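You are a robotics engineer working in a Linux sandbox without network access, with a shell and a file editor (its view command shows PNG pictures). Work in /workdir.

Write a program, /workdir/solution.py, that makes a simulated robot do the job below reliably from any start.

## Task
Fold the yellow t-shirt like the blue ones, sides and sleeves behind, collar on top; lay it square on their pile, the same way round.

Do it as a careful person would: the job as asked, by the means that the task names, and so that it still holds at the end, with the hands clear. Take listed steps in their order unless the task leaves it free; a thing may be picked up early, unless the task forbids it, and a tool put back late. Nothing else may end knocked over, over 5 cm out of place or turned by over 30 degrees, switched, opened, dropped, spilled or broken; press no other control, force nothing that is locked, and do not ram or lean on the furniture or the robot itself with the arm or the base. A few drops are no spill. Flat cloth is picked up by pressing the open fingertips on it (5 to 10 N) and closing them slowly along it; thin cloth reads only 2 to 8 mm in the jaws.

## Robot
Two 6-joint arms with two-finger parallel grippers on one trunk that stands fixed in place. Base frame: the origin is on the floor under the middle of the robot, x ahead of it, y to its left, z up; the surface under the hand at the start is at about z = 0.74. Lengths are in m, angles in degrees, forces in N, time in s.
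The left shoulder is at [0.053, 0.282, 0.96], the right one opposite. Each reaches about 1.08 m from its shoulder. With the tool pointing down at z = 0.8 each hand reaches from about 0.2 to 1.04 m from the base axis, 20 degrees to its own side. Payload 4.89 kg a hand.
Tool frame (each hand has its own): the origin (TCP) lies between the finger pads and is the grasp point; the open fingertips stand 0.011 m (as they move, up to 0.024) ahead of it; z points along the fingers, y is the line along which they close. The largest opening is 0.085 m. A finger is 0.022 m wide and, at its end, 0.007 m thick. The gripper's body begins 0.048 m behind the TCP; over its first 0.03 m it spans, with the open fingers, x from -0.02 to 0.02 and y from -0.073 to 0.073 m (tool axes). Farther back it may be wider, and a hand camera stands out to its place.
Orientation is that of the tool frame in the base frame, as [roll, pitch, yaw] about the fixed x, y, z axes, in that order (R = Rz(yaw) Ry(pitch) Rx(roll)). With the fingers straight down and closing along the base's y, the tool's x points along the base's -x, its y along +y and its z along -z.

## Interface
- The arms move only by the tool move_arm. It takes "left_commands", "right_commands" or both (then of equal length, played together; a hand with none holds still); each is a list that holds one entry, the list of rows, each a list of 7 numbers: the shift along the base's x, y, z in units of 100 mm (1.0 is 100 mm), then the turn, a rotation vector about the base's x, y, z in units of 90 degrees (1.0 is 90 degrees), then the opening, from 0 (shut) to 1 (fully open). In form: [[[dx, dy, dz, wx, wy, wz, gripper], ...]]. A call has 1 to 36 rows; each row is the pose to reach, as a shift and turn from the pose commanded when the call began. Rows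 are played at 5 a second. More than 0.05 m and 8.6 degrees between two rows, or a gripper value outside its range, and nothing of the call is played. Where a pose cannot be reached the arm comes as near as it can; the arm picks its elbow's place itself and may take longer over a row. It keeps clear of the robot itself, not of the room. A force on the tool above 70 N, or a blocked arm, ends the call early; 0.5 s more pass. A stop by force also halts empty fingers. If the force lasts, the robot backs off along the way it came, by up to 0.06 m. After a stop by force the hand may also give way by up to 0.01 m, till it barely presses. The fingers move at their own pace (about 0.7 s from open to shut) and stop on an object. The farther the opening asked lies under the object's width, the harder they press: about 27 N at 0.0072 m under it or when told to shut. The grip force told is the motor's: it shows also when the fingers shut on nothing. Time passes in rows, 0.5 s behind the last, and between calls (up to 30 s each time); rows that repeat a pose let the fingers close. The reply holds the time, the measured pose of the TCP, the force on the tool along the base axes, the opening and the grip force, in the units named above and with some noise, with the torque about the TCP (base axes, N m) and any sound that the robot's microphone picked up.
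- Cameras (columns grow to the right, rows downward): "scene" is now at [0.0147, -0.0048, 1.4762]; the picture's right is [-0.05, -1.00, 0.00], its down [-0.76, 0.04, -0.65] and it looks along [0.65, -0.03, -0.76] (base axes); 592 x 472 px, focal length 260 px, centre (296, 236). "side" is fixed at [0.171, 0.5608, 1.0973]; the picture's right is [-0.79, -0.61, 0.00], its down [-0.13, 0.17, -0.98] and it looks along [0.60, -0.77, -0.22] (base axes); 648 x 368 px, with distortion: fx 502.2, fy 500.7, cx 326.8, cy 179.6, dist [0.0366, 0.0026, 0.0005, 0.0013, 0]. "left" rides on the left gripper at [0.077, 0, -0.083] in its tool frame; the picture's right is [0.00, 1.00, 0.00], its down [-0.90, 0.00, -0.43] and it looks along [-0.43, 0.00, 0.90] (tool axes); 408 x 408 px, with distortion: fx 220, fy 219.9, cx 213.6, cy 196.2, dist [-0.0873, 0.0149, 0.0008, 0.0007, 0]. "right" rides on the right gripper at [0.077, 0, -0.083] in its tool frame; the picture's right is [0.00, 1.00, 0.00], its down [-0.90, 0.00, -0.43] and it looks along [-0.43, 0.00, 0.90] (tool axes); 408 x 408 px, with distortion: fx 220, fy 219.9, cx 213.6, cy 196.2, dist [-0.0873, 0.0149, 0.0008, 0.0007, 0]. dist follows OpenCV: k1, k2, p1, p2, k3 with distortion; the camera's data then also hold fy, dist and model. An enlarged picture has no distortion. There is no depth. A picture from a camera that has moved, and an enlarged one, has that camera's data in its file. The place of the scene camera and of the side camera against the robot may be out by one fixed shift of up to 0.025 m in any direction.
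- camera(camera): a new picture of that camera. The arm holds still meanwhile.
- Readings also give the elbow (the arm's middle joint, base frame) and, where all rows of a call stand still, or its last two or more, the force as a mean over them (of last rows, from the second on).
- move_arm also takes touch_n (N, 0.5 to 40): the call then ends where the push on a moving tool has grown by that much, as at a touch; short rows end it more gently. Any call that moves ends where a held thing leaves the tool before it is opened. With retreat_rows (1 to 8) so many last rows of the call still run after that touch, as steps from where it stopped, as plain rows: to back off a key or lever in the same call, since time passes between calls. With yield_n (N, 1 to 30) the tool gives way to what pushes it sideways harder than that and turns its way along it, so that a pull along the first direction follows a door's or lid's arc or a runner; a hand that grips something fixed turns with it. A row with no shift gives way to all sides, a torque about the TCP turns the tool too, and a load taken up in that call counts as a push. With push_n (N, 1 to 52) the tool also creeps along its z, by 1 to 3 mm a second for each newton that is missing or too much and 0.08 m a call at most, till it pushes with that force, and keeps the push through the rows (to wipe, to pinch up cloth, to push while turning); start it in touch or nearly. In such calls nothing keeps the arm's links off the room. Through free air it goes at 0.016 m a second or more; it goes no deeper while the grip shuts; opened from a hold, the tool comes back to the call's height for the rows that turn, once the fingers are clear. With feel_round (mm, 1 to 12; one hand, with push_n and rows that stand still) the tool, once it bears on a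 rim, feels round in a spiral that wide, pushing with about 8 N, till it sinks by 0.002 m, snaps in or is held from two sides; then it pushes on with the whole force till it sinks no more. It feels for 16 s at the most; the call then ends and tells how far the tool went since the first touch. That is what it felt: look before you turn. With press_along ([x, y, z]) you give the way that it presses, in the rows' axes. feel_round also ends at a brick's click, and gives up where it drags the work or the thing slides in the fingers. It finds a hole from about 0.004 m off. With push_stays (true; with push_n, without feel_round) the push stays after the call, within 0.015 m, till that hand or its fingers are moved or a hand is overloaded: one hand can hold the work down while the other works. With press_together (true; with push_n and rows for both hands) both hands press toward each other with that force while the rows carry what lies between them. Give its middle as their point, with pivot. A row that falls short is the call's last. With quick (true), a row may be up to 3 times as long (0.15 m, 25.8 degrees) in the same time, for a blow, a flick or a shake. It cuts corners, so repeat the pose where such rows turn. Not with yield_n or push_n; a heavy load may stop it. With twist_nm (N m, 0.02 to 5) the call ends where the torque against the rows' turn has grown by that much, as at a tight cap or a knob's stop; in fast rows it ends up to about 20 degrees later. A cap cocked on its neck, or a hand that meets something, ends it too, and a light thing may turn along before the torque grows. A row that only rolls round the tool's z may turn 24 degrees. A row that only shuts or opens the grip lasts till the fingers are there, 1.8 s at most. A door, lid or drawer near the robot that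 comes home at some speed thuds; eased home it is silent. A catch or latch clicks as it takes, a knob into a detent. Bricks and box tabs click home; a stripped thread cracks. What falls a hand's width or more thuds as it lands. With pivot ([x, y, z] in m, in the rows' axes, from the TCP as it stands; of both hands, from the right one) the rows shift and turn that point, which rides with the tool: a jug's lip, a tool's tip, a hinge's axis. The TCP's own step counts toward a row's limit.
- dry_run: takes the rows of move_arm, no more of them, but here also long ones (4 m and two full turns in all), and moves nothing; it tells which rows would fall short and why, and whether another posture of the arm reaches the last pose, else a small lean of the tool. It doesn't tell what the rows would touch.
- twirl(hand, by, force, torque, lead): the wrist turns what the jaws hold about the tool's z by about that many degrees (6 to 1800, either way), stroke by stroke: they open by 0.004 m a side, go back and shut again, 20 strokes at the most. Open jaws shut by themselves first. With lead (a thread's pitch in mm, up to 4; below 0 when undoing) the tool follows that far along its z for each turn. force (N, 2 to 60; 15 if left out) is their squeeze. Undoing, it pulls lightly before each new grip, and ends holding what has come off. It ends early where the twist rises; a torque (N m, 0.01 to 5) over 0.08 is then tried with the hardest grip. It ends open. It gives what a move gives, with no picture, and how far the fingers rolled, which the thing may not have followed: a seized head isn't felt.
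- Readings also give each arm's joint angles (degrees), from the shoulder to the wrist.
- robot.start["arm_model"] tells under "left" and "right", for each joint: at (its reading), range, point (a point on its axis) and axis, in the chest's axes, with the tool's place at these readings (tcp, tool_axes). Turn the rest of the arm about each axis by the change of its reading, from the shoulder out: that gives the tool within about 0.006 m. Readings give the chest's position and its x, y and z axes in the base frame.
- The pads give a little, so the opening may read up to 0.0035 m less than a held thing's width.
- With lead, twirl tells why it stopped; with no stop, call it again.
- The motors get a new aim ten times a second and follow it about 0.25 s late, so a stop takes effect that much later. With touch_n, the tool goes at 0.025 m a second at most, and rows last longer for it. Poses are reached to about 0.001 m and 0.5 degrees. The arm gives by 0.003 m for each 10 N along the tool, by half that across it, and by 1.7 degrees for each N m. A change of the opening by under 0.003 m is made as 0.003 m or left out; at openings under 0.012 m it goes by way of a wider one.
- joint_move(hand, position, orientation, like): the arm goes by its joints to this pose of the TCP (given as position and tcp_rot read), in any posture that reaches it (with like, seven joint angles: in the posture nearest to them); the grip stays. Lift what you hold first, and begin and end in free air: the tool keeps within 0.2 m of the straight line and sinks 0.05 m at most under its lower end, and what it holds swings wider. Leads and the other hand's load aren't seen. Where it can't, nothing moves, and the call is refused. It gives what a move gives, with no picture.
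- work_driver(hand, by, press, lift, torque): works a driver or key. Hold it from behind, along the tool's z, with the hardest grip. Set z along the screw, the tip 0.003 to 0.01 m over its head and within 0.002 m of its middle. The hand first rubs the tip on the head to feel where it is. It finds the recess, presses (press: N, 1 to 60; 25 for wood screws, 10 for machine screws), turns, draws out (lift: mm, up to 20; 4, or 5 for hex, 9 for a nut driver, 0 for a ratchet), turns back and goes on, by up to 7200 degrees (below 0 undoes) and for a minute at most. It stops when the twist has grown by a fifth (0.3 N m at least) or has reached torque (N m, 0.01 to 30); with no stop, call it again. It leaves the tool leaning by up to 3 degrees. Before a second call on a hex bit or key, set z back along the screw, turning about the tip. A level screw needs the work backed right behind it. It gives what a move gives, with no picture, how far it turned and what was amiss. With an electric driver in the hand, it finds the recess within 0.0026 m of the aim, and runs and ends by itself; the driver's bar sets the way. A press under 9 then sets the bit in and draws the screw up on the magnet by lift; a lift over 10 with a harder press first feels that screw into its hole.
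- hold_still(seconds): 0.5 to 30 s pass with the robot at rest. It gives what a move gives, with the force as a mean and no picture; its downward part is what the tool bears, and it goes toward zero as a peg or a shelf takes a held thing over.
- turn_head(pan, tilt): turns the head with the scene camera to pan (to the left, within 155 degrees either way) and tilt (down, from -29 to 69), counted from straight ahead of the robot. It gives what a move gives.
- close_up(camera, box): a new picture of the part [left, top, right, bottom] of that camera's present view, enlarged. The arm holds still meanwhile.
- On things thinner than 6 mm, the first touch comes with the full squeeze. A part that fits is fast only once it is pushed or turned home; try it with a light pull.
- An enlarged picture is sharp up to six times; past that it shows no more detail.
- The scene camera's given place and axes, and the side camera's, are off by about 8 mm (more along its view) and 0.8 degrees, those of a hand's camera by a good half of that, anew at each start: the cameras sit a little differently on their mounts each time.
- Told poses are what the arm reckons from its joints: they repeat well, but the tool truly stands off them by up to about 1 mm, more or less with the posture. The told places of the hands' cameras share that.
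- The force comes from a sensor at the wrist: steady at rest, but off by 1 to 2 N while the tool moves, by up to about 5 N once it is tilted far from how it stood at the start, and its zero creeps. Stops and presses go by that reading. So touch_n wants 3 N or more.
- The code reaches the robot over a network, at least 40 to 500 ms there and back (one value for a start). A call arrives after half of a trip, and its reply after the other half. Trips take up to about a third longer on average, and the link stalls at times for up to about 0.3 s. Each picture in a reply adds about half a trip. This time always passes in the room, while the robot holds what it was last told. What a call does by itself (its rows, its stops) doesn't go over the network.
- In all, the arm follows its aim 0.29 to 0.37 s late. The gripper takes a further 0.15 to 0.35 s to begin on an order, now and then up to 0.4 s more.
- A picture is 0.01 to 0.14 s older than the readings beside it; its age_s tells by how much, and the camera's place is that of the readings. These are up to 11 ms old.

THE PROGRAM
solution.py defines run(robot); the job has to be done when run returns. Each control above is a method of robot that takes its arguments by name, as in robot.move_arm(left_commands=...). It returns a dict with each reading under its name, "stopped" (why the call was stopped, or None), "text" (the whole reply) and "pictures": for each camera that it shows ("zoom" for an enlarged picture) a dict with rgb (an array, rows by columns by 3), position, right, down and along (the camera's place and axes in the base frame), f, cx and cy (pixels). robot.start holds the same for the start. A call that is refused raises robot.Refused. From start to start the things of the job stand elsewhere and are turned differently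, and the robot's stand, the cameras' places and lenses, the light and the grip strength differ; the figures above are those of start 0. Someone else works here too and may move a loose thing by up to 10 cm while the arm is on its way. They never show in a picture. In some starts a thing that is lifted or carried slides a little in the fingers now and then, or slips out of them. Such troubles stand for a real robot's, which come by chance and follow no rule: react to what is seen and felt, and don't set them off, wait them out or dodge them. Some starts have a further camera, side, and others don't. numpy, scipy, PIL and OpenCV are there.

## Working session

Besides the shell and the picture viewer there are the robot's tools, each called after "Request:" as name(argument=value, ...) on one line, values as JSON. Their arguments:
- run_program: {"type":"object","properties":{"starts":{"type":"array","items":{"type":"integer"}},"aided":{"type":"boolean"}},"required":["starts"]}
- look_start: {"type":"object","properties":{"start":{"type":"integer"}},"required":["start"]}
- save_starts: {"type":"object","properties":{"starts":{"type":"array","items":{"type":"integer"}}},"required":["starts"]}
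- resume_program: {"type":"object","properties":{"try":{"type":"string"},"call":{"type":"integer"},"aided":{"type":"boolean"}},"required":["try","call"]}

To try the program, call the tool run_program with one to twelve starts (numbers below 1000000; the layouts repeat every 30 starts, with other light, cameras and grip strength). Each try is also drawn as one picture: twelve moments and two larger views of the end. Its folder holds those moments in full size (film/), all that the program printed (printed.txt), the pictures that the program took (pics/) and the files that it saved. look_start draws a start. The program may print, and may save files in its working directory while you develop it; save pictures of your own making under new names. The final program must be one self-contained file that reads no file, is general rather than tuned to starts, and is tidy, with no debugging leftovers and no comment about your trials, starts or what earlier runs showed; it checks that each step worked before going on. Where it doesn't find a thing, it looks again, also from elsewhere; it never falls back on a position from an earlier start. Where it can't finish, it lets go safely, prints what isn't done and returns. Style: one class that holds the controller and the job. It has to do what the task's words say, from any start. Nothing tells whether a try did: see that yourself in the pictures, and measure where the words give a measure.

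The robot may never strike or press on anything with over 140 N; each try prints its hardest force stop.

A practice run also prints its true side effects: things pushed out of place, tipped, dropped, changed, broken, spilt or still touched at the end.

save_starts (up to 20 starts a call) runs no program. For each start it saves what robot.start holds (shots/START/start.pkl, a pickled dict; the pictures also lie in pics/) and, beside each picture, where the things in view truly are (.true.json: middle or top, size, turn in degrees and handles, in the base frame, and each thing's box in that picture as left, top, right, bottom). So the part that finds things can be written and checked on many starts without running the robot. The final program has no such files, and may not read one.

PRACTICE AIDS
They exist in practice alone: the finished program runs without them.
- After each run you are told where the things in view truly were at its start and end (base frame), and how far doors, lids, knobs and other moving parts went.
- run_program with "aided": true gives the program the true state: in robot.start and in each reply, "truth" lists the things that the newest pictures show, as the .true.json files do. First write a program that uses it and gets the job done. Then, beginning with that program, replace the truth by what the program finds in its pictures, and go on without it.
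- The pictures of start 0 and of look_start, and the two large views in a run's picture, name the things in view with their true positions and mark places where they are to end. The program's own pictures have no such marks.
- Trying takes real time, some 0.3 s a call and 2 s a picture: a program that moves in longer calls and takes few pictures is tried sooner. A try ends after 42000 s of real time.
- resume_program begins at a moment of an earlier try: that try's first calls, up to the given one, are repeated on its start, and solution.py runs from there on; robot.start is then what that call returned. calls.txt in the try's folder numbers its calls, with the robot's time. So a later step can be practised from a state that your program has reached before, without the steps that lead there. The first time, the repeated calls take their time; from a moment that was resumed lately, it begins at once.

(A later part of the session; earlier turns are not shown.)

View /workdir/dev/m.png

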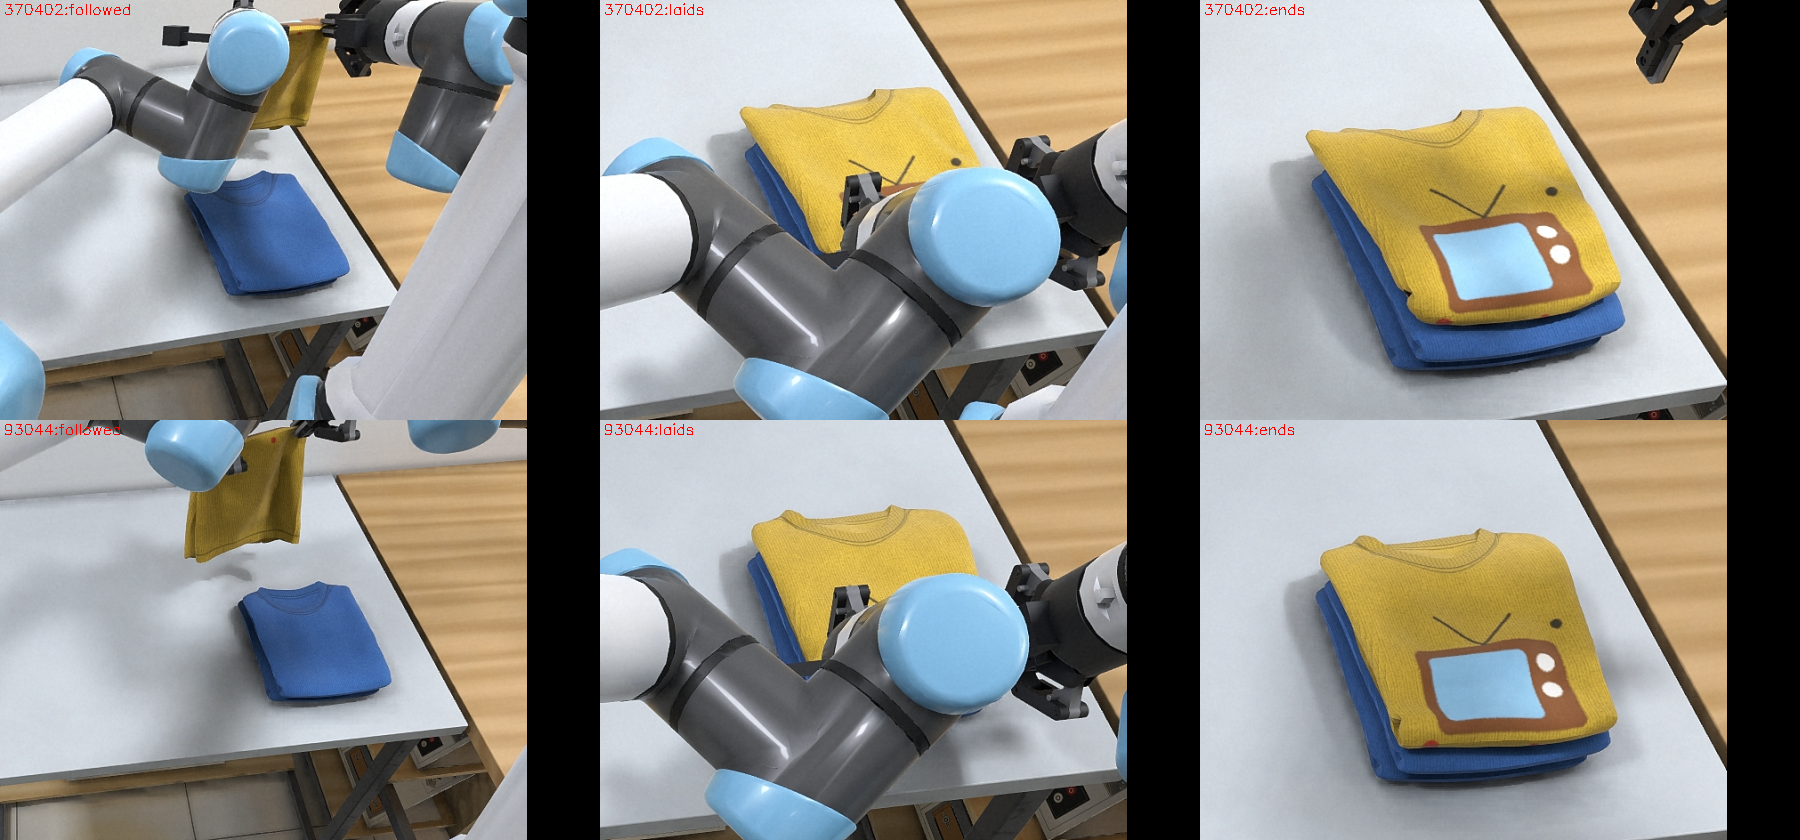

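```bash
cd /workdir && cat dev/main.py
```

```text
"""Fold the yellow t-shirt like the blue ones and lay it on their pile.

The shirt lies face down. Both sides are folded onto its back and the hem is brought up to the collar. The packet is
turned round on the table, picked up by its fold and laid over onto the pile, so that the collar comes out on top.
"""
from itertools import permutations, product
from types import SimpleNamespace

import cv2
import numpy as np
from scipy.optimize import least_squares
from scipy.spatial import cKDTree
from scipy.spatial.distance import cdist
from scipy.spatial.transform import Rotation

AHEAD, LEFT, UP = np.eye(3)
DOWN = np.diag([-1.0, 1.0, -1.0])   # tool axes with the fingers down and the camera toward the robot
HANDS = {'left': 1, 'right': -1}
TABLE = 0.74
TIP = 0.024                         # shut fingertips ahead of the TCP
JAWS = 0.085
ROLL = 168                          # how far a wrist may roll either way
ROWS = 36
TRIES = 4


def unit(vector):
    return vector / np.linalg.norm(vector)


def turn(axis, degrees):
    return Rotation.from_rotvec(unit(axis) * np.radians(degrees)).as_matrix()


def heading(direction):
    return np.degrees(np.arctan2(direction[1], direction[0]))


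def at_height(point, z):
    return np.array([point[0], point[1], z])


class ShirtFolder:
    """Controller and job.

    A pose is (fingertip point, tool axes, opening in m), a path is a list of poses, and a grip is the pose for a
    pinch with the outward direction of the edge to be pinched. An outline is an array of points in the base frame.
    """

    HEM_ALLOWANCE = 0.001           # a fold's loop takes up cloth, so its hinge lies this far outside its edge
    SLEEVE_ALLOWANCE = 0.007
    HALF_ALLOWANCE = 0.010
    CUFF = 0.55                     # where the cuff is pinched, from its lower to its upper corner
    SIDE_TILT = 30                  # how far the tools tip over with a side, so that its edge lands flat
    PIVOT = 0.02                    # the packet is swung about a point this far from its middle toward the collar
    TURN_LAG = 3                    # the cloth stays this far behind the hand that swings it
    LEAN = 7                        # each wrist leans outward by this much when both hold the packet
    HANG_PITCH = 40                 # how far the tools point ahead while the packet hangs
    AIM = (0.01, 0.004)             # the collar is hung this far beyond the pile's far edge and left of its middle

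    def __init__(self, robot):
        self.robot = robot
        self.state = robot.start
        self.arms = robot.start['arm_model']
        self.scene = robot.start['pictures']['scene']
        self.errors = {'scene': np.zeros(6), 'right': np.zeros(6)}
        self.opening = {hand: JAWS for hand in HANDS}
        tip, axes, _ = self.pose('right')
        self.lens = (np.array(robot.start['pictures']['right']['position']) - tip) @ axes
        self.shirt = self.packet = self.pile = None
        self.brink = None           # the least x at which cloth was seen to lie, so there is table up to it

    # ---------------------------------------------------------------- moving

    def pose(self, hand):
        axes = Rotation.from_euler('xyz', self.state[hand + '_tcp_rot'], degrees=True).as_matrix()
        return np.array(self.state[hand + '_position']) + TIP * axes[:, 2], axes, self.opening[hand]

    def commands(self, paths):
        commands = {}
        for hand, path in paths.items():
            tip0, axes0, _ = self.pose(hand)
            commands[hand + '_commands'] = [[
                [*(10 * (tip - tip0 - TIP * (axes - axes0)[:, 2])).tolist(),
                 *(Rotation.from_matrix(axes @ axes0.T).as_rotvec() / (np.pi / 2)).tolist(),
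                 float(opening / JAWS)] for tip, axes, opening in path]]
        return commands

    def play(self, paths, **options):
        """Play paths of equal length; tell whether the hands got to their ends."""
        for first in range(0, max(map(len, paths.values())), ROWS):
            part = {hand: path[first:first + ROWS] for hand, path in paths.items()}
            self.state = self.robot.move_arm(**self.commands(part), **options)
            if self.state['stopped'] or any('out of reach' in key for key in self.state):
                self.opening.update({hand: min(JAWS, max(0, self.state[hand + '_grip_width']))
                                     for hand, path in part.items() if path[0][2] or path[-1][2]})
                return False
            self.opening.update({hand: path[-1][2] for hand, path in part.items()})
        return True

    def bearing(self, hand, place):
        """The heading of a place from a shoulder, which is also the tool's yaw there with the wrist at its middle."""
        return heading(place - self.arms[hand]['point'][0] - self.state['chest position'])

    def go(self, goals, rows=1):
        """Move straight to the goal poses, turning by way of the middle of the wrists' range."""
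        rest = {hand: turn(UP, self.bearing(hand, self.pose(hand)[0])) @ DOWN for hand in goals}
        ends = {hand: [np.array([*tip, *Rotation.from_matrix(axes @ rest[hand].T).as_rotvec(), opening])
                       for tip, axes, opening in (self.pose(hand), goal)] for hand, goal in goals.items()}
        for start, end in ends.values():
            rows = max(rows, int(np.linalg.norm((end - start)[:3]) / 0.044) + 1,
                       int(np.degrees(np.linalg.norm((end - start)[3:6])) / 8) + 1)
        return self.play({hand: [(row[:3], Rotation.from_rotvec(row[3:6]).as_matrix() @ rest[hand], row[6])
                                 for row in np.linspace(start, end, rows + 1)[1:]]
                          for hand, (start, end) in ends.items()})

    def aside(self, hand, place):
        """A pose high up beside a place, out of the way of the other hand and of the scene camera."""
        side = HANDS[hand]
        return np.array([0.52, side * max(side * place[1] + 0.36, 0.3), TABLE + 0.2]), DOWN, self.opening[hand]

    def park(self, place):
        self.go({hand: self.aside(hand, place) for hand in HANDS})

    def posture(self, hand, tip, axes):
        """The arm at a pose: how far it is from being stretched out, and points along its upper arm and its wrist."""
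        arm = self.arms[hand]
        points, across, pointing = np.array(arm['point']), np.array(arm['axis'][1]), np.array(arm['tool_axes'][2])
        base = points[0] + self.state['chest position']
        upper, fore = np.linalg.norm(np.cross(points[[3, 4]] - points[[1, 3]], across), axis=1)
        wrist = tip - base - axes[:, 2] * (TIP + (arm['tcp'] - points[5]) @ pointing)
        offset = np.clip((points[5] - points[0]) @ across / np.linalg.norm(wrist[:2]), -1, 1)
        normal = turn(UP, heading(wrist) - np.degrees(np.arcsin(offset)))[:, 1]
        joint = wrist - unit(np.cross(axes[:, 2], normal)) * np.linalg.norm(np.cross(points[6] - points[5], pointing))
        reach = joint - normal * (joint @ normal)
        span = np.linalg.norm(reach)
        rise = np.arccos(np.clip((upper ** 2 + span ** 2 - fore ** 2) / (2 * upper * span), -1, 1))
        shoulder = base + normal * ((points[1] - points[0]) @ across)
        elbow = shoulder + turn(normal, -np.degrees(rise)) @ reach * upper / span
        return SimpleNamespace(slack=upper + fore - span, upper=np.linspace(shoulder, elbow, 15),
                               wrist=base + np.linspace(joint, wrist, 5))

    def roomy(self, poses):
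        """Whether the arms reach these poses with something to spare and keep well away from each other."""
        arms = [self.posture(hand, tip, axes) for hand, (tip, axes, _) in poses.items()]
        return (all(0.008 < arm.slack < 0.65 for arm in arms)
                and all(cdist(one.wrist, other.upper).min() > 0.125 and cdist(one.wrist, other.wrist).min() > 0.11
                        for one, other in permutations(arms, 2)))

    def feasible(self, grips, paths):
        """Whether the hands can come down to their grips, follow their paths and let go."""
        whole = {hand: [(tip + 0.06 * UP, axes, 0), (tip, axes, 0)] + paths[hand] + self.release(paths[hand][-1])
                 for hand, ((tip, axes, _), _) in grips.items()}
        if not all(self.roomy(dict(zip(whole, poses))) for poses in list(zip(*whole.values()))[::-1]):
            return False
        step = max(map(len, whole.values())) // (ROWS - 3) + 1
        thinned = {hand: path[:2] + path[2:-1:step] + path[-1:] for hand, path in whole.items()}
        return 'every row is in reach' in self.robot.dry_run(**self.commands(thinned))['text']

    # ---------------------------------------------------------------- seeing

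    def camera(self, name, picture, error=None):
        """Place, axes, lens matrix and distortion of a picture's camera, corrected for how it sits on its mount."""
        error = self.errors[name] if error is None else error
        axes = np.column_stack([picture['right'], picture['down'], picture['along']])
        lens = np.array([[picture['f'], 0, picture['cx']], [0, picture.get('fy', picture['f']), picture['cy']],
                         [0, 0, 1]], float)
        return (picture['position'] + axes @ error[:3], axes @ Rotation.from_rotvec(error[3:]).as_matrix(), lens,
                np.array(picture.get('dist', np.zeros(5)), float))

    def ground(self, name, picture, pixels, z, error=None):
        """The points at height z that the pixels show."""
        place, axes, lens, distortion = self.camera(name, picture, error)
        flat = cv2.undistortPoints(pixels.reshape(-1, 1, 2), lens, distortion).reshape(-1, 2)
        rays = np.column_stack([flat, np.ones(len(flat))]) @ axes.T
        return place + rays * ((z - place[2]) / np.minimum(rays[:, 2:], -0.05))

    @staticmethod
    def contour(picture, colour):
        """The pixels round the main patch of the yellow or the blue cloth, or None."""
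        logs = np.log(cv2.GaussianBlur(picture['rgb'], (3, 3), 0) + 10.0)
        tint = logs[..., :2] - logs[..., 1:]
        grey = (np.abs(tint).max(axis=2) < 0.15) & (logs[..., 1] > np.log(80))
        if grey.any():
            tint -= np.median(tint[grey], axis=0)
        strength = tint @ {'yellow': (-1.6, 1.6), 'blue': (1.0, -3.3)}[colour]
        mask = cv2.morphologyEx(np.uint8(strength > 0.55), cv2.MORPH_OPEN, np.ones((3, 3), np.uint8))
        count, labels = cv2.connectedComponents(mask)
        cores = np.bincount(labels[(strength > 0.75) & (mask > 0)], minlength=count)
        if cores.max() < 300:
            return None
        patch = cv2.dilate(np.uint8(labels == cores.argmax()), np.ones((3, 3), np.uint8)) & (strength > 0.25)
        contours, _ = cv2.findContours(patch, cv2.RETR_EXTERNAL, cv2.CHAIN_APPROX_NONE)
        return cv2.blur(max(contours, key=len).reshape(-1, 2).astype(float), (1, 3)) + 0.5

    @staticmethod
    def unhidden(picture, pixels):
        """Which pixels of a contour lie neither at the picture's border nor at a finger."""
        hidden = np.uint8(picture['rgb'].max(axis=2) < 45)
        hidden = cv2.morphologyEx(hidden, cv2.MORPH_OPEN, np.ones((7, 7), np.uint8))
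        hidden[[0, -1]] = hidden[:, [0, -1]] = 1
        return cv2.dilate(hidden, np.ones((9, 9), np.uint8))[pixels[:, 1].astype(int), pixels[:, 0].astype(int)] == 0

    @staticmethod
    def middle(outline):
        return (outline.min(axis=0) + outline.max(axis=0)) / 2

    def zoom(self, place, size):
        """An enlarged scene picture of so wide a field round a place."""
        origin, axes, lens, _ = self.camera('scene', self.scene)
        seen = lens @ ((place - origin) @ axes)
        frame = np.array(self.scene['rgb'].shape[1::-1])
        half = frame / 2 * min(1, size * lens[0, 0] / seen[2] / frame[0])
        centre = np.clip(seen[:2] / seen[2], half, frame - half)
        box = [int(edge) for edge in (*(centre - half), *(centre + half))]
        return self.robot.close_up(camera='scene', box=box)['pictures']['zoom']

    def peer(self, place, yaw=90):
        """A picture from the right hand's camera, held straight above a place or as near to that as it gets."""
        axes = turn(UP, yaw) @ DOWN @ turn(LEFT, 10)
        tip = at_height(place, TABLE + 0.39) - axes @ self.lens
        while self.posture('right', tip, axes).slack < 0.02:
            tip += 0.01 * unit(self.aside('right', 0 * UP)[0] - tip)
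        self.go({'left': self.aside('left', tip), 'right': (tip, axes, JAWS)})
        self.state = self.robot.hold_still(seconds=0.5)
        return self.robot.camera(camera='right')['pictures']['right']

    def find(self, colour):
        """The rough place of the shirt or the pile: by the scene camera, else from above."""
        for spot in (None, None, (0.6, 0.0), (0.6, -0.35), (0.6, 0.25)):
            name = 'right' if spot else 'scene'
            picture = self.peer(spot) if spot else self.robot.camera(camera='scene')['pictures']['scene']
            pixels = self.contour(picture, colour)
            if pixels is not None:
                place = self.middle(self.ground(name, picture, pixels, TABLE))
                if 0.25 < place[0] < 1.1 and abs(place[1]) < 0.8:
                    return place
            if not spot:
                self.park(0 * UP)
        raise RuntimeError(f'no {colour} shirt is to be seen')

    def from_ahead(self, place):
        """The yellow shirt's outline on the table, with the scene picture and the pixels that it comes from."""
        for _ in range(TRIES):
            self.park(place)
            picture = self.zoom(place, 0.85)
            pixels = self.contour(picture, 'yellow')
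            if pixels is not None and self.unhidden(picture, pixels).mean() > 0.98:
                return self.ground('scene', picture, pixels, TABLE + 0.002), picture, pixels
            place = self.find('yellow')
        raise RuntimeError('the yellow shirt cannot be seen whole')

    def from_above(self, colour, place, z):
        """The outline of something folded, whose edges lie at about height z."""
        for attempt in range(TRIES):
            picture = self.peer(place)
            pixels = self.contour(picture, colour)
            if pixels is None:
                place = self.find(colour)
                continue
            outline = self.ground('right', picture, pixels, z)
            off = np.linalg.norm((self.middle(outline) - place)[:2])
            if off < 0.04 and (self.unhidden(picture, pixels).mean() > 0.95 or attempt):
                return outline
            place = self.middle(outline)
        raise RuntimeError(f'the {colour} shirt cannot be seen whole')

    def moved(self, colour, outline, top):
        """Whether the scene camera shows that cloth outside the space over its outline, up to height top."""
        picture = self.zoom(self.middle(outline), 0.85)
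        pixels = self.contour(picture, colour)
        if pixels is None:
            return False
        polygon = np.float32(outline[:, :2])
< truncated lines 276-466 >
...                   for hand, path in paths.items())))

    def carry(self, paths):
        """Follow the paths with the cloth in hand. After a slip or a stop, what is still held is laid back."""
        starts = {hand: self.pose(hand) for hand in paths}
        if self.play(paths) and all(map(self.holding, paths)):
            return True
        if any(map(self.holding, paths)):
            row = self.progress(paths)
            self.go({hand: path[row] for hand, path in paths.items()})
            self.play({hand: path[row::-1] + [starts[hand]] for hand, path in paths.items()})
        return False

    # ---------------------------------------------------------------- the job

    def survey(self):
        """Measure the pile, by sight and by a light touch on its top, and then the shirt."""
        self.calibrate()
        for _ in range(TRIES):
            self.measure_pile(self.find('blue'), TABLE + 0.04)
            tip, axes = at_height(self.pile.centre, TABLE + 0.11), self.pose('right')[1] @ turn(LEFT, -10)
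            self.go({'right': (tip, axes, 0)})
            self.play({'right': [(tip - 0.003 * row * UP, axes, 0) for row in range(1, ROWS + 1)]}, touch_n=3)
            top = self.pose('right')[0][2]
            self.go({'right': (tip, axes, 0)})
            if top > TABLE + 0.008:
                self.measure_pile(self.pile.centre, top)
                self.measure_shirt(self.from_ahead(self.find('yellow'))[0])
                self.brink = min(self.shirt.origin[0], self.pile.outline[:, 0].min())
                return
        raise RuntimeError('the top of the pile cannot be felt')

    def track_shirt(self):
        """Look at the shirt and, until it is a strip, follow its frame by the side that is folded last."""
        shirt = self.shirt
        axis = turn(UP, shirt.yaw)[:, 0]
        outline = self.from_ahead(shirt.origin + axis * shirt.length / 2)[0]
        strip = self.oblong(outline, axis)
        if strip.span < self.pile.width + 0.06:
            shirt.origin, shirt.yaw = strip.centre - strip.axis * shirt.length / 2, heading(strip.axis)
        else:
            origin, yaw, misfit = self.align(shirt.shape[shirt.shape[:, 1] > -0.05], outline, shirt.origin, shirt.yaw)
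            if misfit < 0.004:
                shirt.origin, shirt.yaw = origin, yaw
        return outline

    def fold_side(self, side):
        """Fold one side with its sleeve onto the back: one hand at the hem's corner, the other at the cuff."""
        shirt, half = self.shirt, self.pile.width / 2
        far, near = ('left', 'right') if side > 0 else ('right', 'left')
        hem = np.array([0, side * (half + self.HEM_ALLOWANCE), 0])
        line = np.array([shirt.cuffs[side][0], side * (half + self.SLEEVE_ALLOWANCE), 0]) - hem
        for _ in range(TRIES):
            outline = self.track_shirt()
            frame = turn(UP, shirt.yaw)
            hinge, out = shirt.origin + frame @ hem, frame @ unit(np.cross(UP, line)) * side
            if np.max((outline - hinge) @ out) < 0.025:
                return
            edges = {near: np.array([0.027, side * shirt.width / 2, 0]), far: shirt.cuffs[side]}
            edges = {hand: shirt.origin + frame @ edge for hand, edge in edges.items()}
            grips = {hand: self.grip(edge, out, -AHEAD) for hand, edge in edges.items()
                     if np.linalg.norm(outline - edge, axis=1).min() < 0.015}
            if not grips:
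                break

            def paths(starts, drag, pitch):
                return {hand: self.arc(starts[hand], axes, out, hinge, drag, 14, 0.8, 0.0135 + 0.0015 * side,
                                       self.SIDE_TILT, pitch) for hand, ((_, axes, _), _) in grips.items()}

            ways = sorted(product(np.arange(0, 0.15, 0.01), (0, 8, 16)), key=lambda way: way[0] / 0.01 + way[1] / 8)
            way = self.choose(grips, paths, ways)
            if self.pinch(grips, outline, 0.004 if side < 0 else 0.01):
                if self.carry(paths({hand: self.pose(hand)[0] for hand in grips}, *way)):
                    shirt.origin = shirt.origin + out * way[0]
                self.let_go(grips)
        raise RuntimeError(f'the {far} side of the shirt did not fold')

    def choose(self, grips, paths, ways):
        """The first of the ways (further arguments of paths) that the arms can follow from their grips."""
        starts = {hand: self.shut(grip) for hand, grip in grips.items()}
        for way in ways:
            if self.feasible(grips, paths(starts, *way)):
                return way
        raise RuntimeError('the arms cannot reach far enough')

    def fold_half(self):
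        """Bring the hem up to the collar, after drawing the shirt as near as the arms need it."""
        axis = turn(UP, self.shirt.yaw)[:, 0]
        place = self.shirt.origin + axis * self.shirt.length / 2
        for _ in range(TRIES):
            self.measure_packet(place, axis)
            strip = self.packet
            place, axis = strip.centre, strip.axis
            if strip.length < self.pile.length + 0.025:
                return
            if strip.length < self.shirt.length - 0.04:
                break
            grips = {hand: self.grip(self.edge(strip, -axis, -side * (strip.width / 2 - 0.026)), -axis,
                                     side * strip.across, lean=4) for hand, side in HANDS.items()}
            hinge = place + axis * (strip.length / 2 - self.pile.length - self.HALF_ALLOWANCE)

            def paths(starts, drag):
                return {hand: self.arc(starts[hand], axes, -axis, hinge, drag, 18, 0.7, 0.022, 30)
                        for hand, ((_, axes, _), _) in grips.items()}

            def slack(drag):
                end = hinge + axis * (self.pile.length + 2 * self.PIVOT - drag)
                return min(self.posture(hand, end + side * strip.across * strip.width / 2, DOWN).slack
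                           for hand, side in HANDS.items())

            ways = np.arange(0, max(0.01, hinge[0] - self.brink), 0.01)[:, None]
            drag, = self.choose(grips, paths, sorted(ways, key=lambda way: abs(slack(*way) - 0.13)))
            if self.pinch(grips, strip.outline, 0.025):
                if self.carry(paths({hand: self.pose(hand)[0] for hand in grips}, drag)):
                    place = hinge + axis * (self.pile.length / 2 - drag)
                self.let_go(grips)
        raise RuntimeError('the shirt did not fold in half')

    def turn_packet(self):
        """Swing the packet round by two fingertips on its fold, until the fold points the way of the pile's collars."""
        for _ in range(TRIES):
            packet = self.packet
            place, axis = packet.centre, packet.axis
            angle = (heading(self.pile.axis) - heading(-axis) + 90) % 360 - 90
            if abs(angle) < 20:
                return
            pivot = place + self.PIVOT * axis
            spot = self.edge(packet, -axis, 0) + 0.024 * axis
            middle = self.bearing('right', pivot + turn(UP, angle) @ (spot - pivot))
            yaw = min(heading(axis) + np.array([-180, 0, 180]), key=lambda yaw: abs(yaw + angle / 2 - middle))
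            angle = np.clip(yaw + angle + np.sign(angle) * self.TURN_LAG, middle - ROLL, middle + ROLL) - yaw
            if (self.press({'right': (spot, turn(UP, yaw) @ DOWN, JAWS)}, 0.006, 5)
                    and not self.moved('yellow', packet.outline, TABLE + 0.045)):
                for spins in np.split(np.linspace(0, angle, 29)[1:], 2):
                    z = self.pose('right')[0][2]
                    self.play({'right': [(at_height(pivot + turn(UP, spin) @ (spot - pivot), z),
                                          turn(UP, yaw + spin) @ DOWN, JAWS) for spin in spins]}, push_n=5)
                place, axis = pivot + turn(UP, angle) @ (place - pivot), turn(UP, angle) @ axis
            tip, axes, _ = self.pose('right')
            self.go({'right': (tip + 0.08 * UP, axes, JAWS)}, 3)
            self.measure_packet(place, axis)
        raise RuntimeError('the folded shirt did not turn round')

    def carry_grips(self):
        """Grips near both ends of the packet's fold, with the wrists leaning away from each other."""
        packet, grips = self.packet, {}
        for hand, side in HANDS.items():
            edge = self.edge(packet, -packet.axis, side * (packet.width / 2 - 0.024))
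            (tip, axes, opening), out = self.grip(edge, -packet.axis, -side * packet.across, 0.03, 0.055, 8)
            grips[hand] = (tip, turn(out, -side * self.LEAN) @ axes, opening), out
        return grips

    def carry_paths(self, grips, starts, pitch, roll, tilt):
        """Paths that lift the packet by its fold, hang it over the pile's far edge and lay it down toward the near one.

        They come in two parts, up to the hang and from there. The tools point ahead by pitch while the packet hangs,
        and by tilt at the end, the one on the pile's side by less. The other points sideways by roll to reach across.
        """
        packet, pile = self.packet, self.pile
        out = -packet.axis
        fold = np.mean([self.edge(packet, out, side * 0.065) for side in HANDS.values()], axis=0)
        start = np.mean(list(starts.values()), axis=0)
        start -= packet.across * ((start - fold) @ packet.across)
        inset = (fold - start) @ out
        hang = packet.length - inset
        swing = (heading(pile.axis) - heading(out) + 180) % 360 - 180
        lifted = at_height(start - out * 0.7 * hang, pile.top + hang + 0.025)
        over = at_height(pile.centre + pile.axis * (packet.length / 2 + self.AIM[0]) + pile.across * self.AIM[1],
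                         lifted[2])
        landed = over - 0.045 * UP - 0.005 * pile.axis
        end = at_height(pile.centre - pile.axis * (packet.length / 2 - inset), pile.top + 0.012)

        # Each key holds the point between the hands and how far the lifting, the way over and the laying have got.
        def steps(rows):
            return np.linspace(0, 1, rows + 1)[1:]

        there = [(start + (lifted - start) * (t ** 1.5, t ** 1.5, t), t, 0, 0) for t in steps(12)]
        there += [(lifted + (over - lifted) * (t + np.sin(np.pi * t / 2) ** 2) / 2, 1, t, 0)
                  for t in steps(int(np.linalg.norm(over - lifted) / 0.03) + 5)]
        down = [(over + (landed - over) * t, 1, 1, 0) for t in steps(2)]
        down += [(landed + (end - landed) * (t, t, t ** 1.15), 1, 1, t) for t in steps(14)]

        def pose(hand, point, raised, gone, laid):
            (_, axes, _), _ = grips[hand]
            across = HANDS[hand] * pile.centre[1] < 0
            ahead = pitch * gone * (1 - laid) + (tilt if across else tilt - 10) * laid
            sideways = -HANDS[hand] * roll * across * gone * (1 - 0.7 * laid)
            swung = turn(UP, swing * gone)
            return (point + swung @ turn(packet.across, 90 * (raised + laid)) @ at_height(starts[hand] - start, 0),
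                    swung @ turn(packet.across, ahead) @ turn(out, sideways) @ axes, 0)

        return [{hand: [pose(hand, *key) for key in keys] for hand in grips} for keys in (there, down)]

    def follow_pile(self):
        """Update the pile's place from the scene camera, for when it is moved while both hands are full."""
        pile = self.pile
        picture = self.zoom(pile.centre, 0.85)
        pixels = self.contour(picture, 'blue')
        eye = self.camera('scene', picture)[0]
        rim = pile.outline[::4] * (1, 1, 0) + (pile.top - 0.008) * UP
        foot = eye + (rim * (1, 1, 0) + TABLE * UP - eye) * (eye[2] - rim[0, 2]) / (eye[2] - TABLE)
        hull = cv2.convexHull(np.float32(np.vstack([rim, foot])[:, :2]))[:, 0]
        model = np.vstack([np.linspace(a, b, int(np.linalg.norm(b - a) / 0.004) + 1, endpoint=False)
                           for a, b in zip(hull, np.roll(hull, -1, axis=0))])
        model = np.column_stack([model - pile.centre[:2], np.zeros(len(model))])
        centre, yaw, misfit = self.align(model, self.ground('scene', picture, pixels, rim[0, 2]), pile.centre, 0)
        if misfit < 0.01:
            self.pile = self.oblong((pile.outline - pile.centre) @ turn(UP, yaw).T + centre, turn(UP, yaw) @ pile.axis)
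            self.pile.top = pile.top

    def stack(self):
        """Carry the packet over to the pile and lay it there, collar up."""
        for _ in range(TRIES):
            self.measure_pile(self.pile.centre, self.pile.top)
            self.turn_packet()
            packet, grips = self.packet, self.carry_grips()

            def whole(starts, *way):
                there, down = self.carry_paths(grips, starts, *way)
                return {hand: there[hand] + down[hand] for hand in grips}

            ways = sorted(product(self.HANG_PITCH + np.array([0, 15, 30, -15]), range(0, 45, 5), (40, 33, 26, 19)),
                          key=lambda way: way[1] + abs(way[0] - self.HANG_PITCH) / 4 - way[2] / 2)
            way = self.choose(grips, whole, ways)
            if self.pinch(grips, packet.outline, 0.045):
                starts = {hand: self.pose(hand)[0] for hand in grips}
                there, down = self.carry_paths(grips, starts, *way)
                if self.carry(there):
                    if self.moved('blue', self.pile.outline, self.pile.top):
                        self.follow_pile()
                        down = self.carry_paths(grips, starts, *way)[1]
                        self.go({hand: path[0] for hand, path in down.items()}, 6)
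                    if not self.play(down):
                        row = self.progress(down)
                        self.go({hand: path[row] for hand, path in down.items()})
                        self.play({hand: path[row:] for hand, path in down.items()})
                    return self.let_go(grips, 0.034)
                self.let_go(grips)
            self.measure_packet(packet.centre, packet.axis)
        raise RuntimeError('the folded shirt could not be picked up')

    def check(self):
        """Compare the shirt on top with the pile under it."""
        pile = self.pile
        shirt = self.oblong(self.from_above('yellow', pile.centre, pile.top + 0.01), pile.axis)
        off = max(np.max(shirt.outline @ out) - np.max(pile.outline @ out) for out in
                  (pile.axis, -pile.axis, pile.across, -pile.across))
        size = max(abs(shirt.length - pile.length), abs(shirt.width - pile.width))
        if max(off, size) > 0.025:
            raise RuntimeError(f'the shirt lies on the pile, but {max(off, size):.3f} m off its edges or size')

    def work(self):
        try:
            self.survey()
            self.fold_side(-1)
            self.fold_side(1)
            self.fold_half()
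            self.stack()
            self.check()
            print('The yellow shirt lies folded on the pile.')
        except (RuntimeError, self.robot.Refused) as trouble:
            print('Not done:', trouble)
        self.park(0 * UP)


def run(robot):
    ShirtFolder(robot).work()
```

```bash
cd /workdir && cat dev/fault.py dev/var.py dev/build.sh dev/hooks.py; ls; ls dev
```

```text
class Faulty(Dev):
    STALE=None; SLIP=None
    def shift(s,pts,c):
        d=s.STALE[2]; return (pts-c)@turn(UP,d[2]).T+c+np.array([d[0],d[1],0])
    def track_shirt(s):
        o=super().track_shirt()
        if s.STALE and s.STALE[:2]==('track',s.nt):
            c=s.middle(o); s.shirt.origin=s.shift(s.shirt.origin,c); s.shirt.yaw+=s.STALE[2][2]; o=s.shift(o,c); log('FAULT stale')
        return o
    def measure_packet(s,*a):
        super().measure_packet(*a)
        if s.STALE and s.STALE[:2]==('packet',s.nk):
            p=s.packet; s.packet=s.oblong(s.shift(p.outline,p.centre),turn(UP,s.STALE[2][2])@p.axis); log('FAULT stale')
    def measure_pile(s,*a):
        super().measure_pile(*a)
        if s.STALE and s.STALE[:2]==('pile',s.np_):
            p=s.pile; s.pile=s.oblong(s.shift(p.outline,p.centre),turn(UP,s.STALE[2][2])@p.axis); s.pile.top=p.top; log('FAULT stale')
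    def follow_pile(s):
        super().follow_pile(); s.box('followed',s.pile); s.save('followed',s.zpic)
    def carry(s,paths):
        s.nc=getattr(s,'nc',0)+1; s.armed=bool(s.SLIP and s.SLIP[0]==s.nc)
        r=super().carry(paths); log('carry',r)
        if not r: s.save(f'back{s.nc}',ShirtFolder.zoom(s,(s.pose('left')[0]+s.pose('right')[0])/2,0.85))
        return r
    def play(s,paths,**o):
        if getattr(s,'armed',False):
            s.armed=False; _,hand,k=s.SLIP; k=k if k>0 else len(paths[hand])+k
            super().play({h:p[:k] for h,p in paths.items()})
            t,a,_=s.pose(hand); super().play({hand:[(t,a,0.03)]*3+[(t-0.02*a[:,2],a,0.03)]*2+[(t-0.02*a[:,2],a,0)]*3}); log('FAULT slip')
            s.save('slip',ShirtFolder.zoom(s,(s.pose('left')[0]+s.pose('right')[0])/2,0.85))
            return False
        return super().play(paths,**o)
def run(robot):
    d=Faulty(robot); d.work(); d.say('done')
MODE='all'
VAR={0:dict(STALE=('track',1,(-0.03,0.06,8))),
     1:dict(STALE=('track',3,(-0.04,-0.07,-8))),
     2:dict(STALE=('packet',1,(0.06,0.04,6))),
     8:dict(STALE=('packet',2,(0.05,0.05,0))),
     12:dict(STALE=('packet',3,(-0.04,-0.05,10))),
     14:dict(STALE=('pile',3,(0.04,0.06,10))),
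     22:dict(STALE=('pile',3,(0.05,-0.03,-8))),
     15:dict(SLIP=(1,'right',7)),
     16:dict(SLIP=(2,'left',7)),
     24:dict(SLIP=(3,'left',-10)),
     25:dict(SLIP=(4,'right',8)),
     26:dict(SLIP=(4,'left',17))}
#!/bin/bash
cd /workdir; cat dev/main.py dev/hooks.py $1 dev/lay.py dev/var.py > solution.py


import json, time
def log(*a):
    with open('log.txt','a') as f: print(*a,file=f)
def r3(x): return np.round(x,3).tolist()
class Dev(ShirtFolder):
    def __init__(s,robot):
        super().__init__(robot); s.t0=time.time(); s.n=0; s.lay_no=None
        T=robot.start.get('truth')
        if T:
            T=T if isinstance(T,list) else T['things']; y=[x for x in T if 'yellow' in x['name']][0]; c=np.array(y['own_corners']); o=(c[0]+c[1])/2
            s.lay_no=int(np.argmin([np.linalg.norm(np.array(l[0])-o) for l in LAY]))
            var=VAR.get(s.lay_no,{}); s.__dict__.update(var); log('layout',s.lay_no,var)
    def truth(s,tag):
        r=s.robot.camera(camera='scene'); T=r.get('truth')
        if T:
            T=T if isinstance(T,list) else T['things']
            log('T',tag,json.dumps([x for x in T if 'shirt' in x['name']]))
    def say(s,tag):
        l=s.state
        log(tag,'t=%.1f wall=%.0f'%(l['time_s'],time.time()-s.t0),*[f"{h[0]}:{r3(s.pose(h)[0])} F{l[h+'_ft_force'][2]} w{l[h+'_grip_width']}" for h in HANDS],(l['stopped'] or '')[:120],*[k+str(v)[:100] for k,v in l.items() if 'reach' in k])
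    def save(s,name,pic):
        s.n+=1; cv2.imwrite(f'v_{name}.png',pic['rgb'][:,:,::-1]); json.dump({k:(v.tolist() if hasattr(v,'tolist') else v) for k,v in pic.items() if k!='rgb'},open(f'v_{name}.json','w'))
    def side(s,name):
        if 'side' in s.robot.start['pictures']:
            try:
                pic=s.robot.start['pictures']['side']; P=(s.pose('left')[0]+s.pose('right')[0])/2-0.05*UP; d=P-pic['position']; z=d@pic['along']
                u=pic['f']*(d@pic['right'])/z+pic['cx']; v=pic['f']*(d@pic['down'])/z+pic['cy']; H,W=pic['rgb'].shape[:2]; w=min(W,0.55*pic['f']/z)/2; h=w*H/W
                u=np.clip(u,w,W-w); v=np.clip(v,h,H-h)
                s.save(name,s.robot.close_up(camera='side',box=[int(u-w),int(v-h),int(u+w),int(v+h)])['pictures']['zoom'])
            except Exception as e: log('side',e)
    def play(s,paths,**o):
        r=super().play(paths,**o)
        if not r or o or any(s.opening[h]==0 for h in paths): s.say('play %d %s %s'%(len(list(paths.values())[0]),o,r))
        return r
    def peer(s,*a):
        s.pic=super().peer(*a); return s.pic
    def zoom(s,*a):
        s.zpic=super().zoom(*a); return s.zpic
    def calibrate(s):
        super().calibrate(); log('errors',{k:r3(v*1000) for k,v in s.errors.items()})
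    def box(s,tag,b): log(tag,'c',r3(b.centre[:2]),'yaw %.1f L %.3f W %.3f span %.3f'%(heading(b.axis),b.length,b.width,b.span)); np.save(f'o_{tag}.npy',b.outline)
    def measure_pile(s,*a):
        super().measure_pile(*a); s.np_=getattr(s,'np_',0)+1; s.box(f'pile{s.np_}',s.pile); log(' top %.4f'%s.pile.top); s.save(f'pile{s.np_}',s.pic)
    def measure_packet(s,*a):
        super().measure_packet(*a); s.nk=getattr(s,'nk',0)+1; s.box(f'packet{s.nk}',s.packet); s.save(f'packet{s.nk}',s.pic); s.truth(f'packet{s.nk}')
        s.save(f'packet{s.nk}s',ShirtFolder.zoom(s,s.packet.centre,0.6 if s.packet.length>0.3 else 0.42))
    def measure_shirt(s,o):
        super().measure_shirt(o); t=s.shirt; log('shirt',r3(t.origin[:2]),'yaw %.1f L %.3f W %.3f'%(t.yaw,t.length,t.width),{k:r3(v[:2]) for k,v in t.cuffs.items()}); s.truth('start')
    def track_shirt(s):
        o=super().track_shirt(); t=s.shirt; s.nt=getattr(s,'nt',0)+1; log('track',r3(t.origin[:2]),'yaw %.1f'%t.yaw); s.save(f'track{s.nt}',s.zpic); np.save(f'o_track{s.nt}.npy',(o-t.origin)@turn(UP,t.yaw)); return o
    def moved(s,colour,*a):
        r=super().moved(colour,*a); s.nm=getattr(s,'nm',0)+1; log('moved',colour,r); s.save(f'moved{s.nm}',s.zpic)
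        if colour=='blue': s.side('hang')
        return r
    def choose(s,*a):
        w=super().choose(*a); log('way',r3(w)); return w
    def feasible(s,*a):
        robot=s.robot
        class Tap:
            def dry_run(_,**k):
                r=robot.dry_run(**k)
                if 'every row is in reach' not in r['text']: log('dry',r['text'][-260:].replace('\n',' '))
                return r
        s.robot=Tap()
        try: return super().feasible(*a)
        finally: s.robot=robot
    def let_go(s,hands,opening=0.026):
        if opening==0.034: s.side('laid'); s.save('laids',ShirtFolder.zoom(s,s.pile.centre,0.5))
        super().let_go(hands,opening)
    def check(s):
        try: super().check()
        finally:
            s.save('end',s.pic); px=s.contour(s.pic,'yellow')
            if px is not None: s.box('end',s.oblong(s.ground('right',s.pic,px,s.pile.top+0.01),s.pile.axis))
            s.park(0*UP-0.2*LEFT); s.save('ends',ShirtFolder.zoom(s,s.pile.centre+0.05*UP,0.42)); s.truth('end')
def run(robot):
    d=Dev(robot)
    if MODE=='survey': d.survey(); d.track_shirt(); d.say('done')
    else: d.work(); d.say('done')
dev
pics
runs
shots
solution.py
start0
all.png
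build.sh
caps.py
crop.py
e1.py
e2.py
e3.py
e4.py
e5.py
e6.py
e7.py
ev1.py
ev2.py
ev3.py
ev4.py
fake.py
fake2.py
fault.py
hooks.py
kin.py
kin_inline.py
lay.py
lib.py
look2.py
m.png
m1.png
m2.png
main.py
main_012.py
main_014.py
main_015.py
mont.py
pic.py
prim.py
sheet.py
sum.py
t3.py
var.py
```

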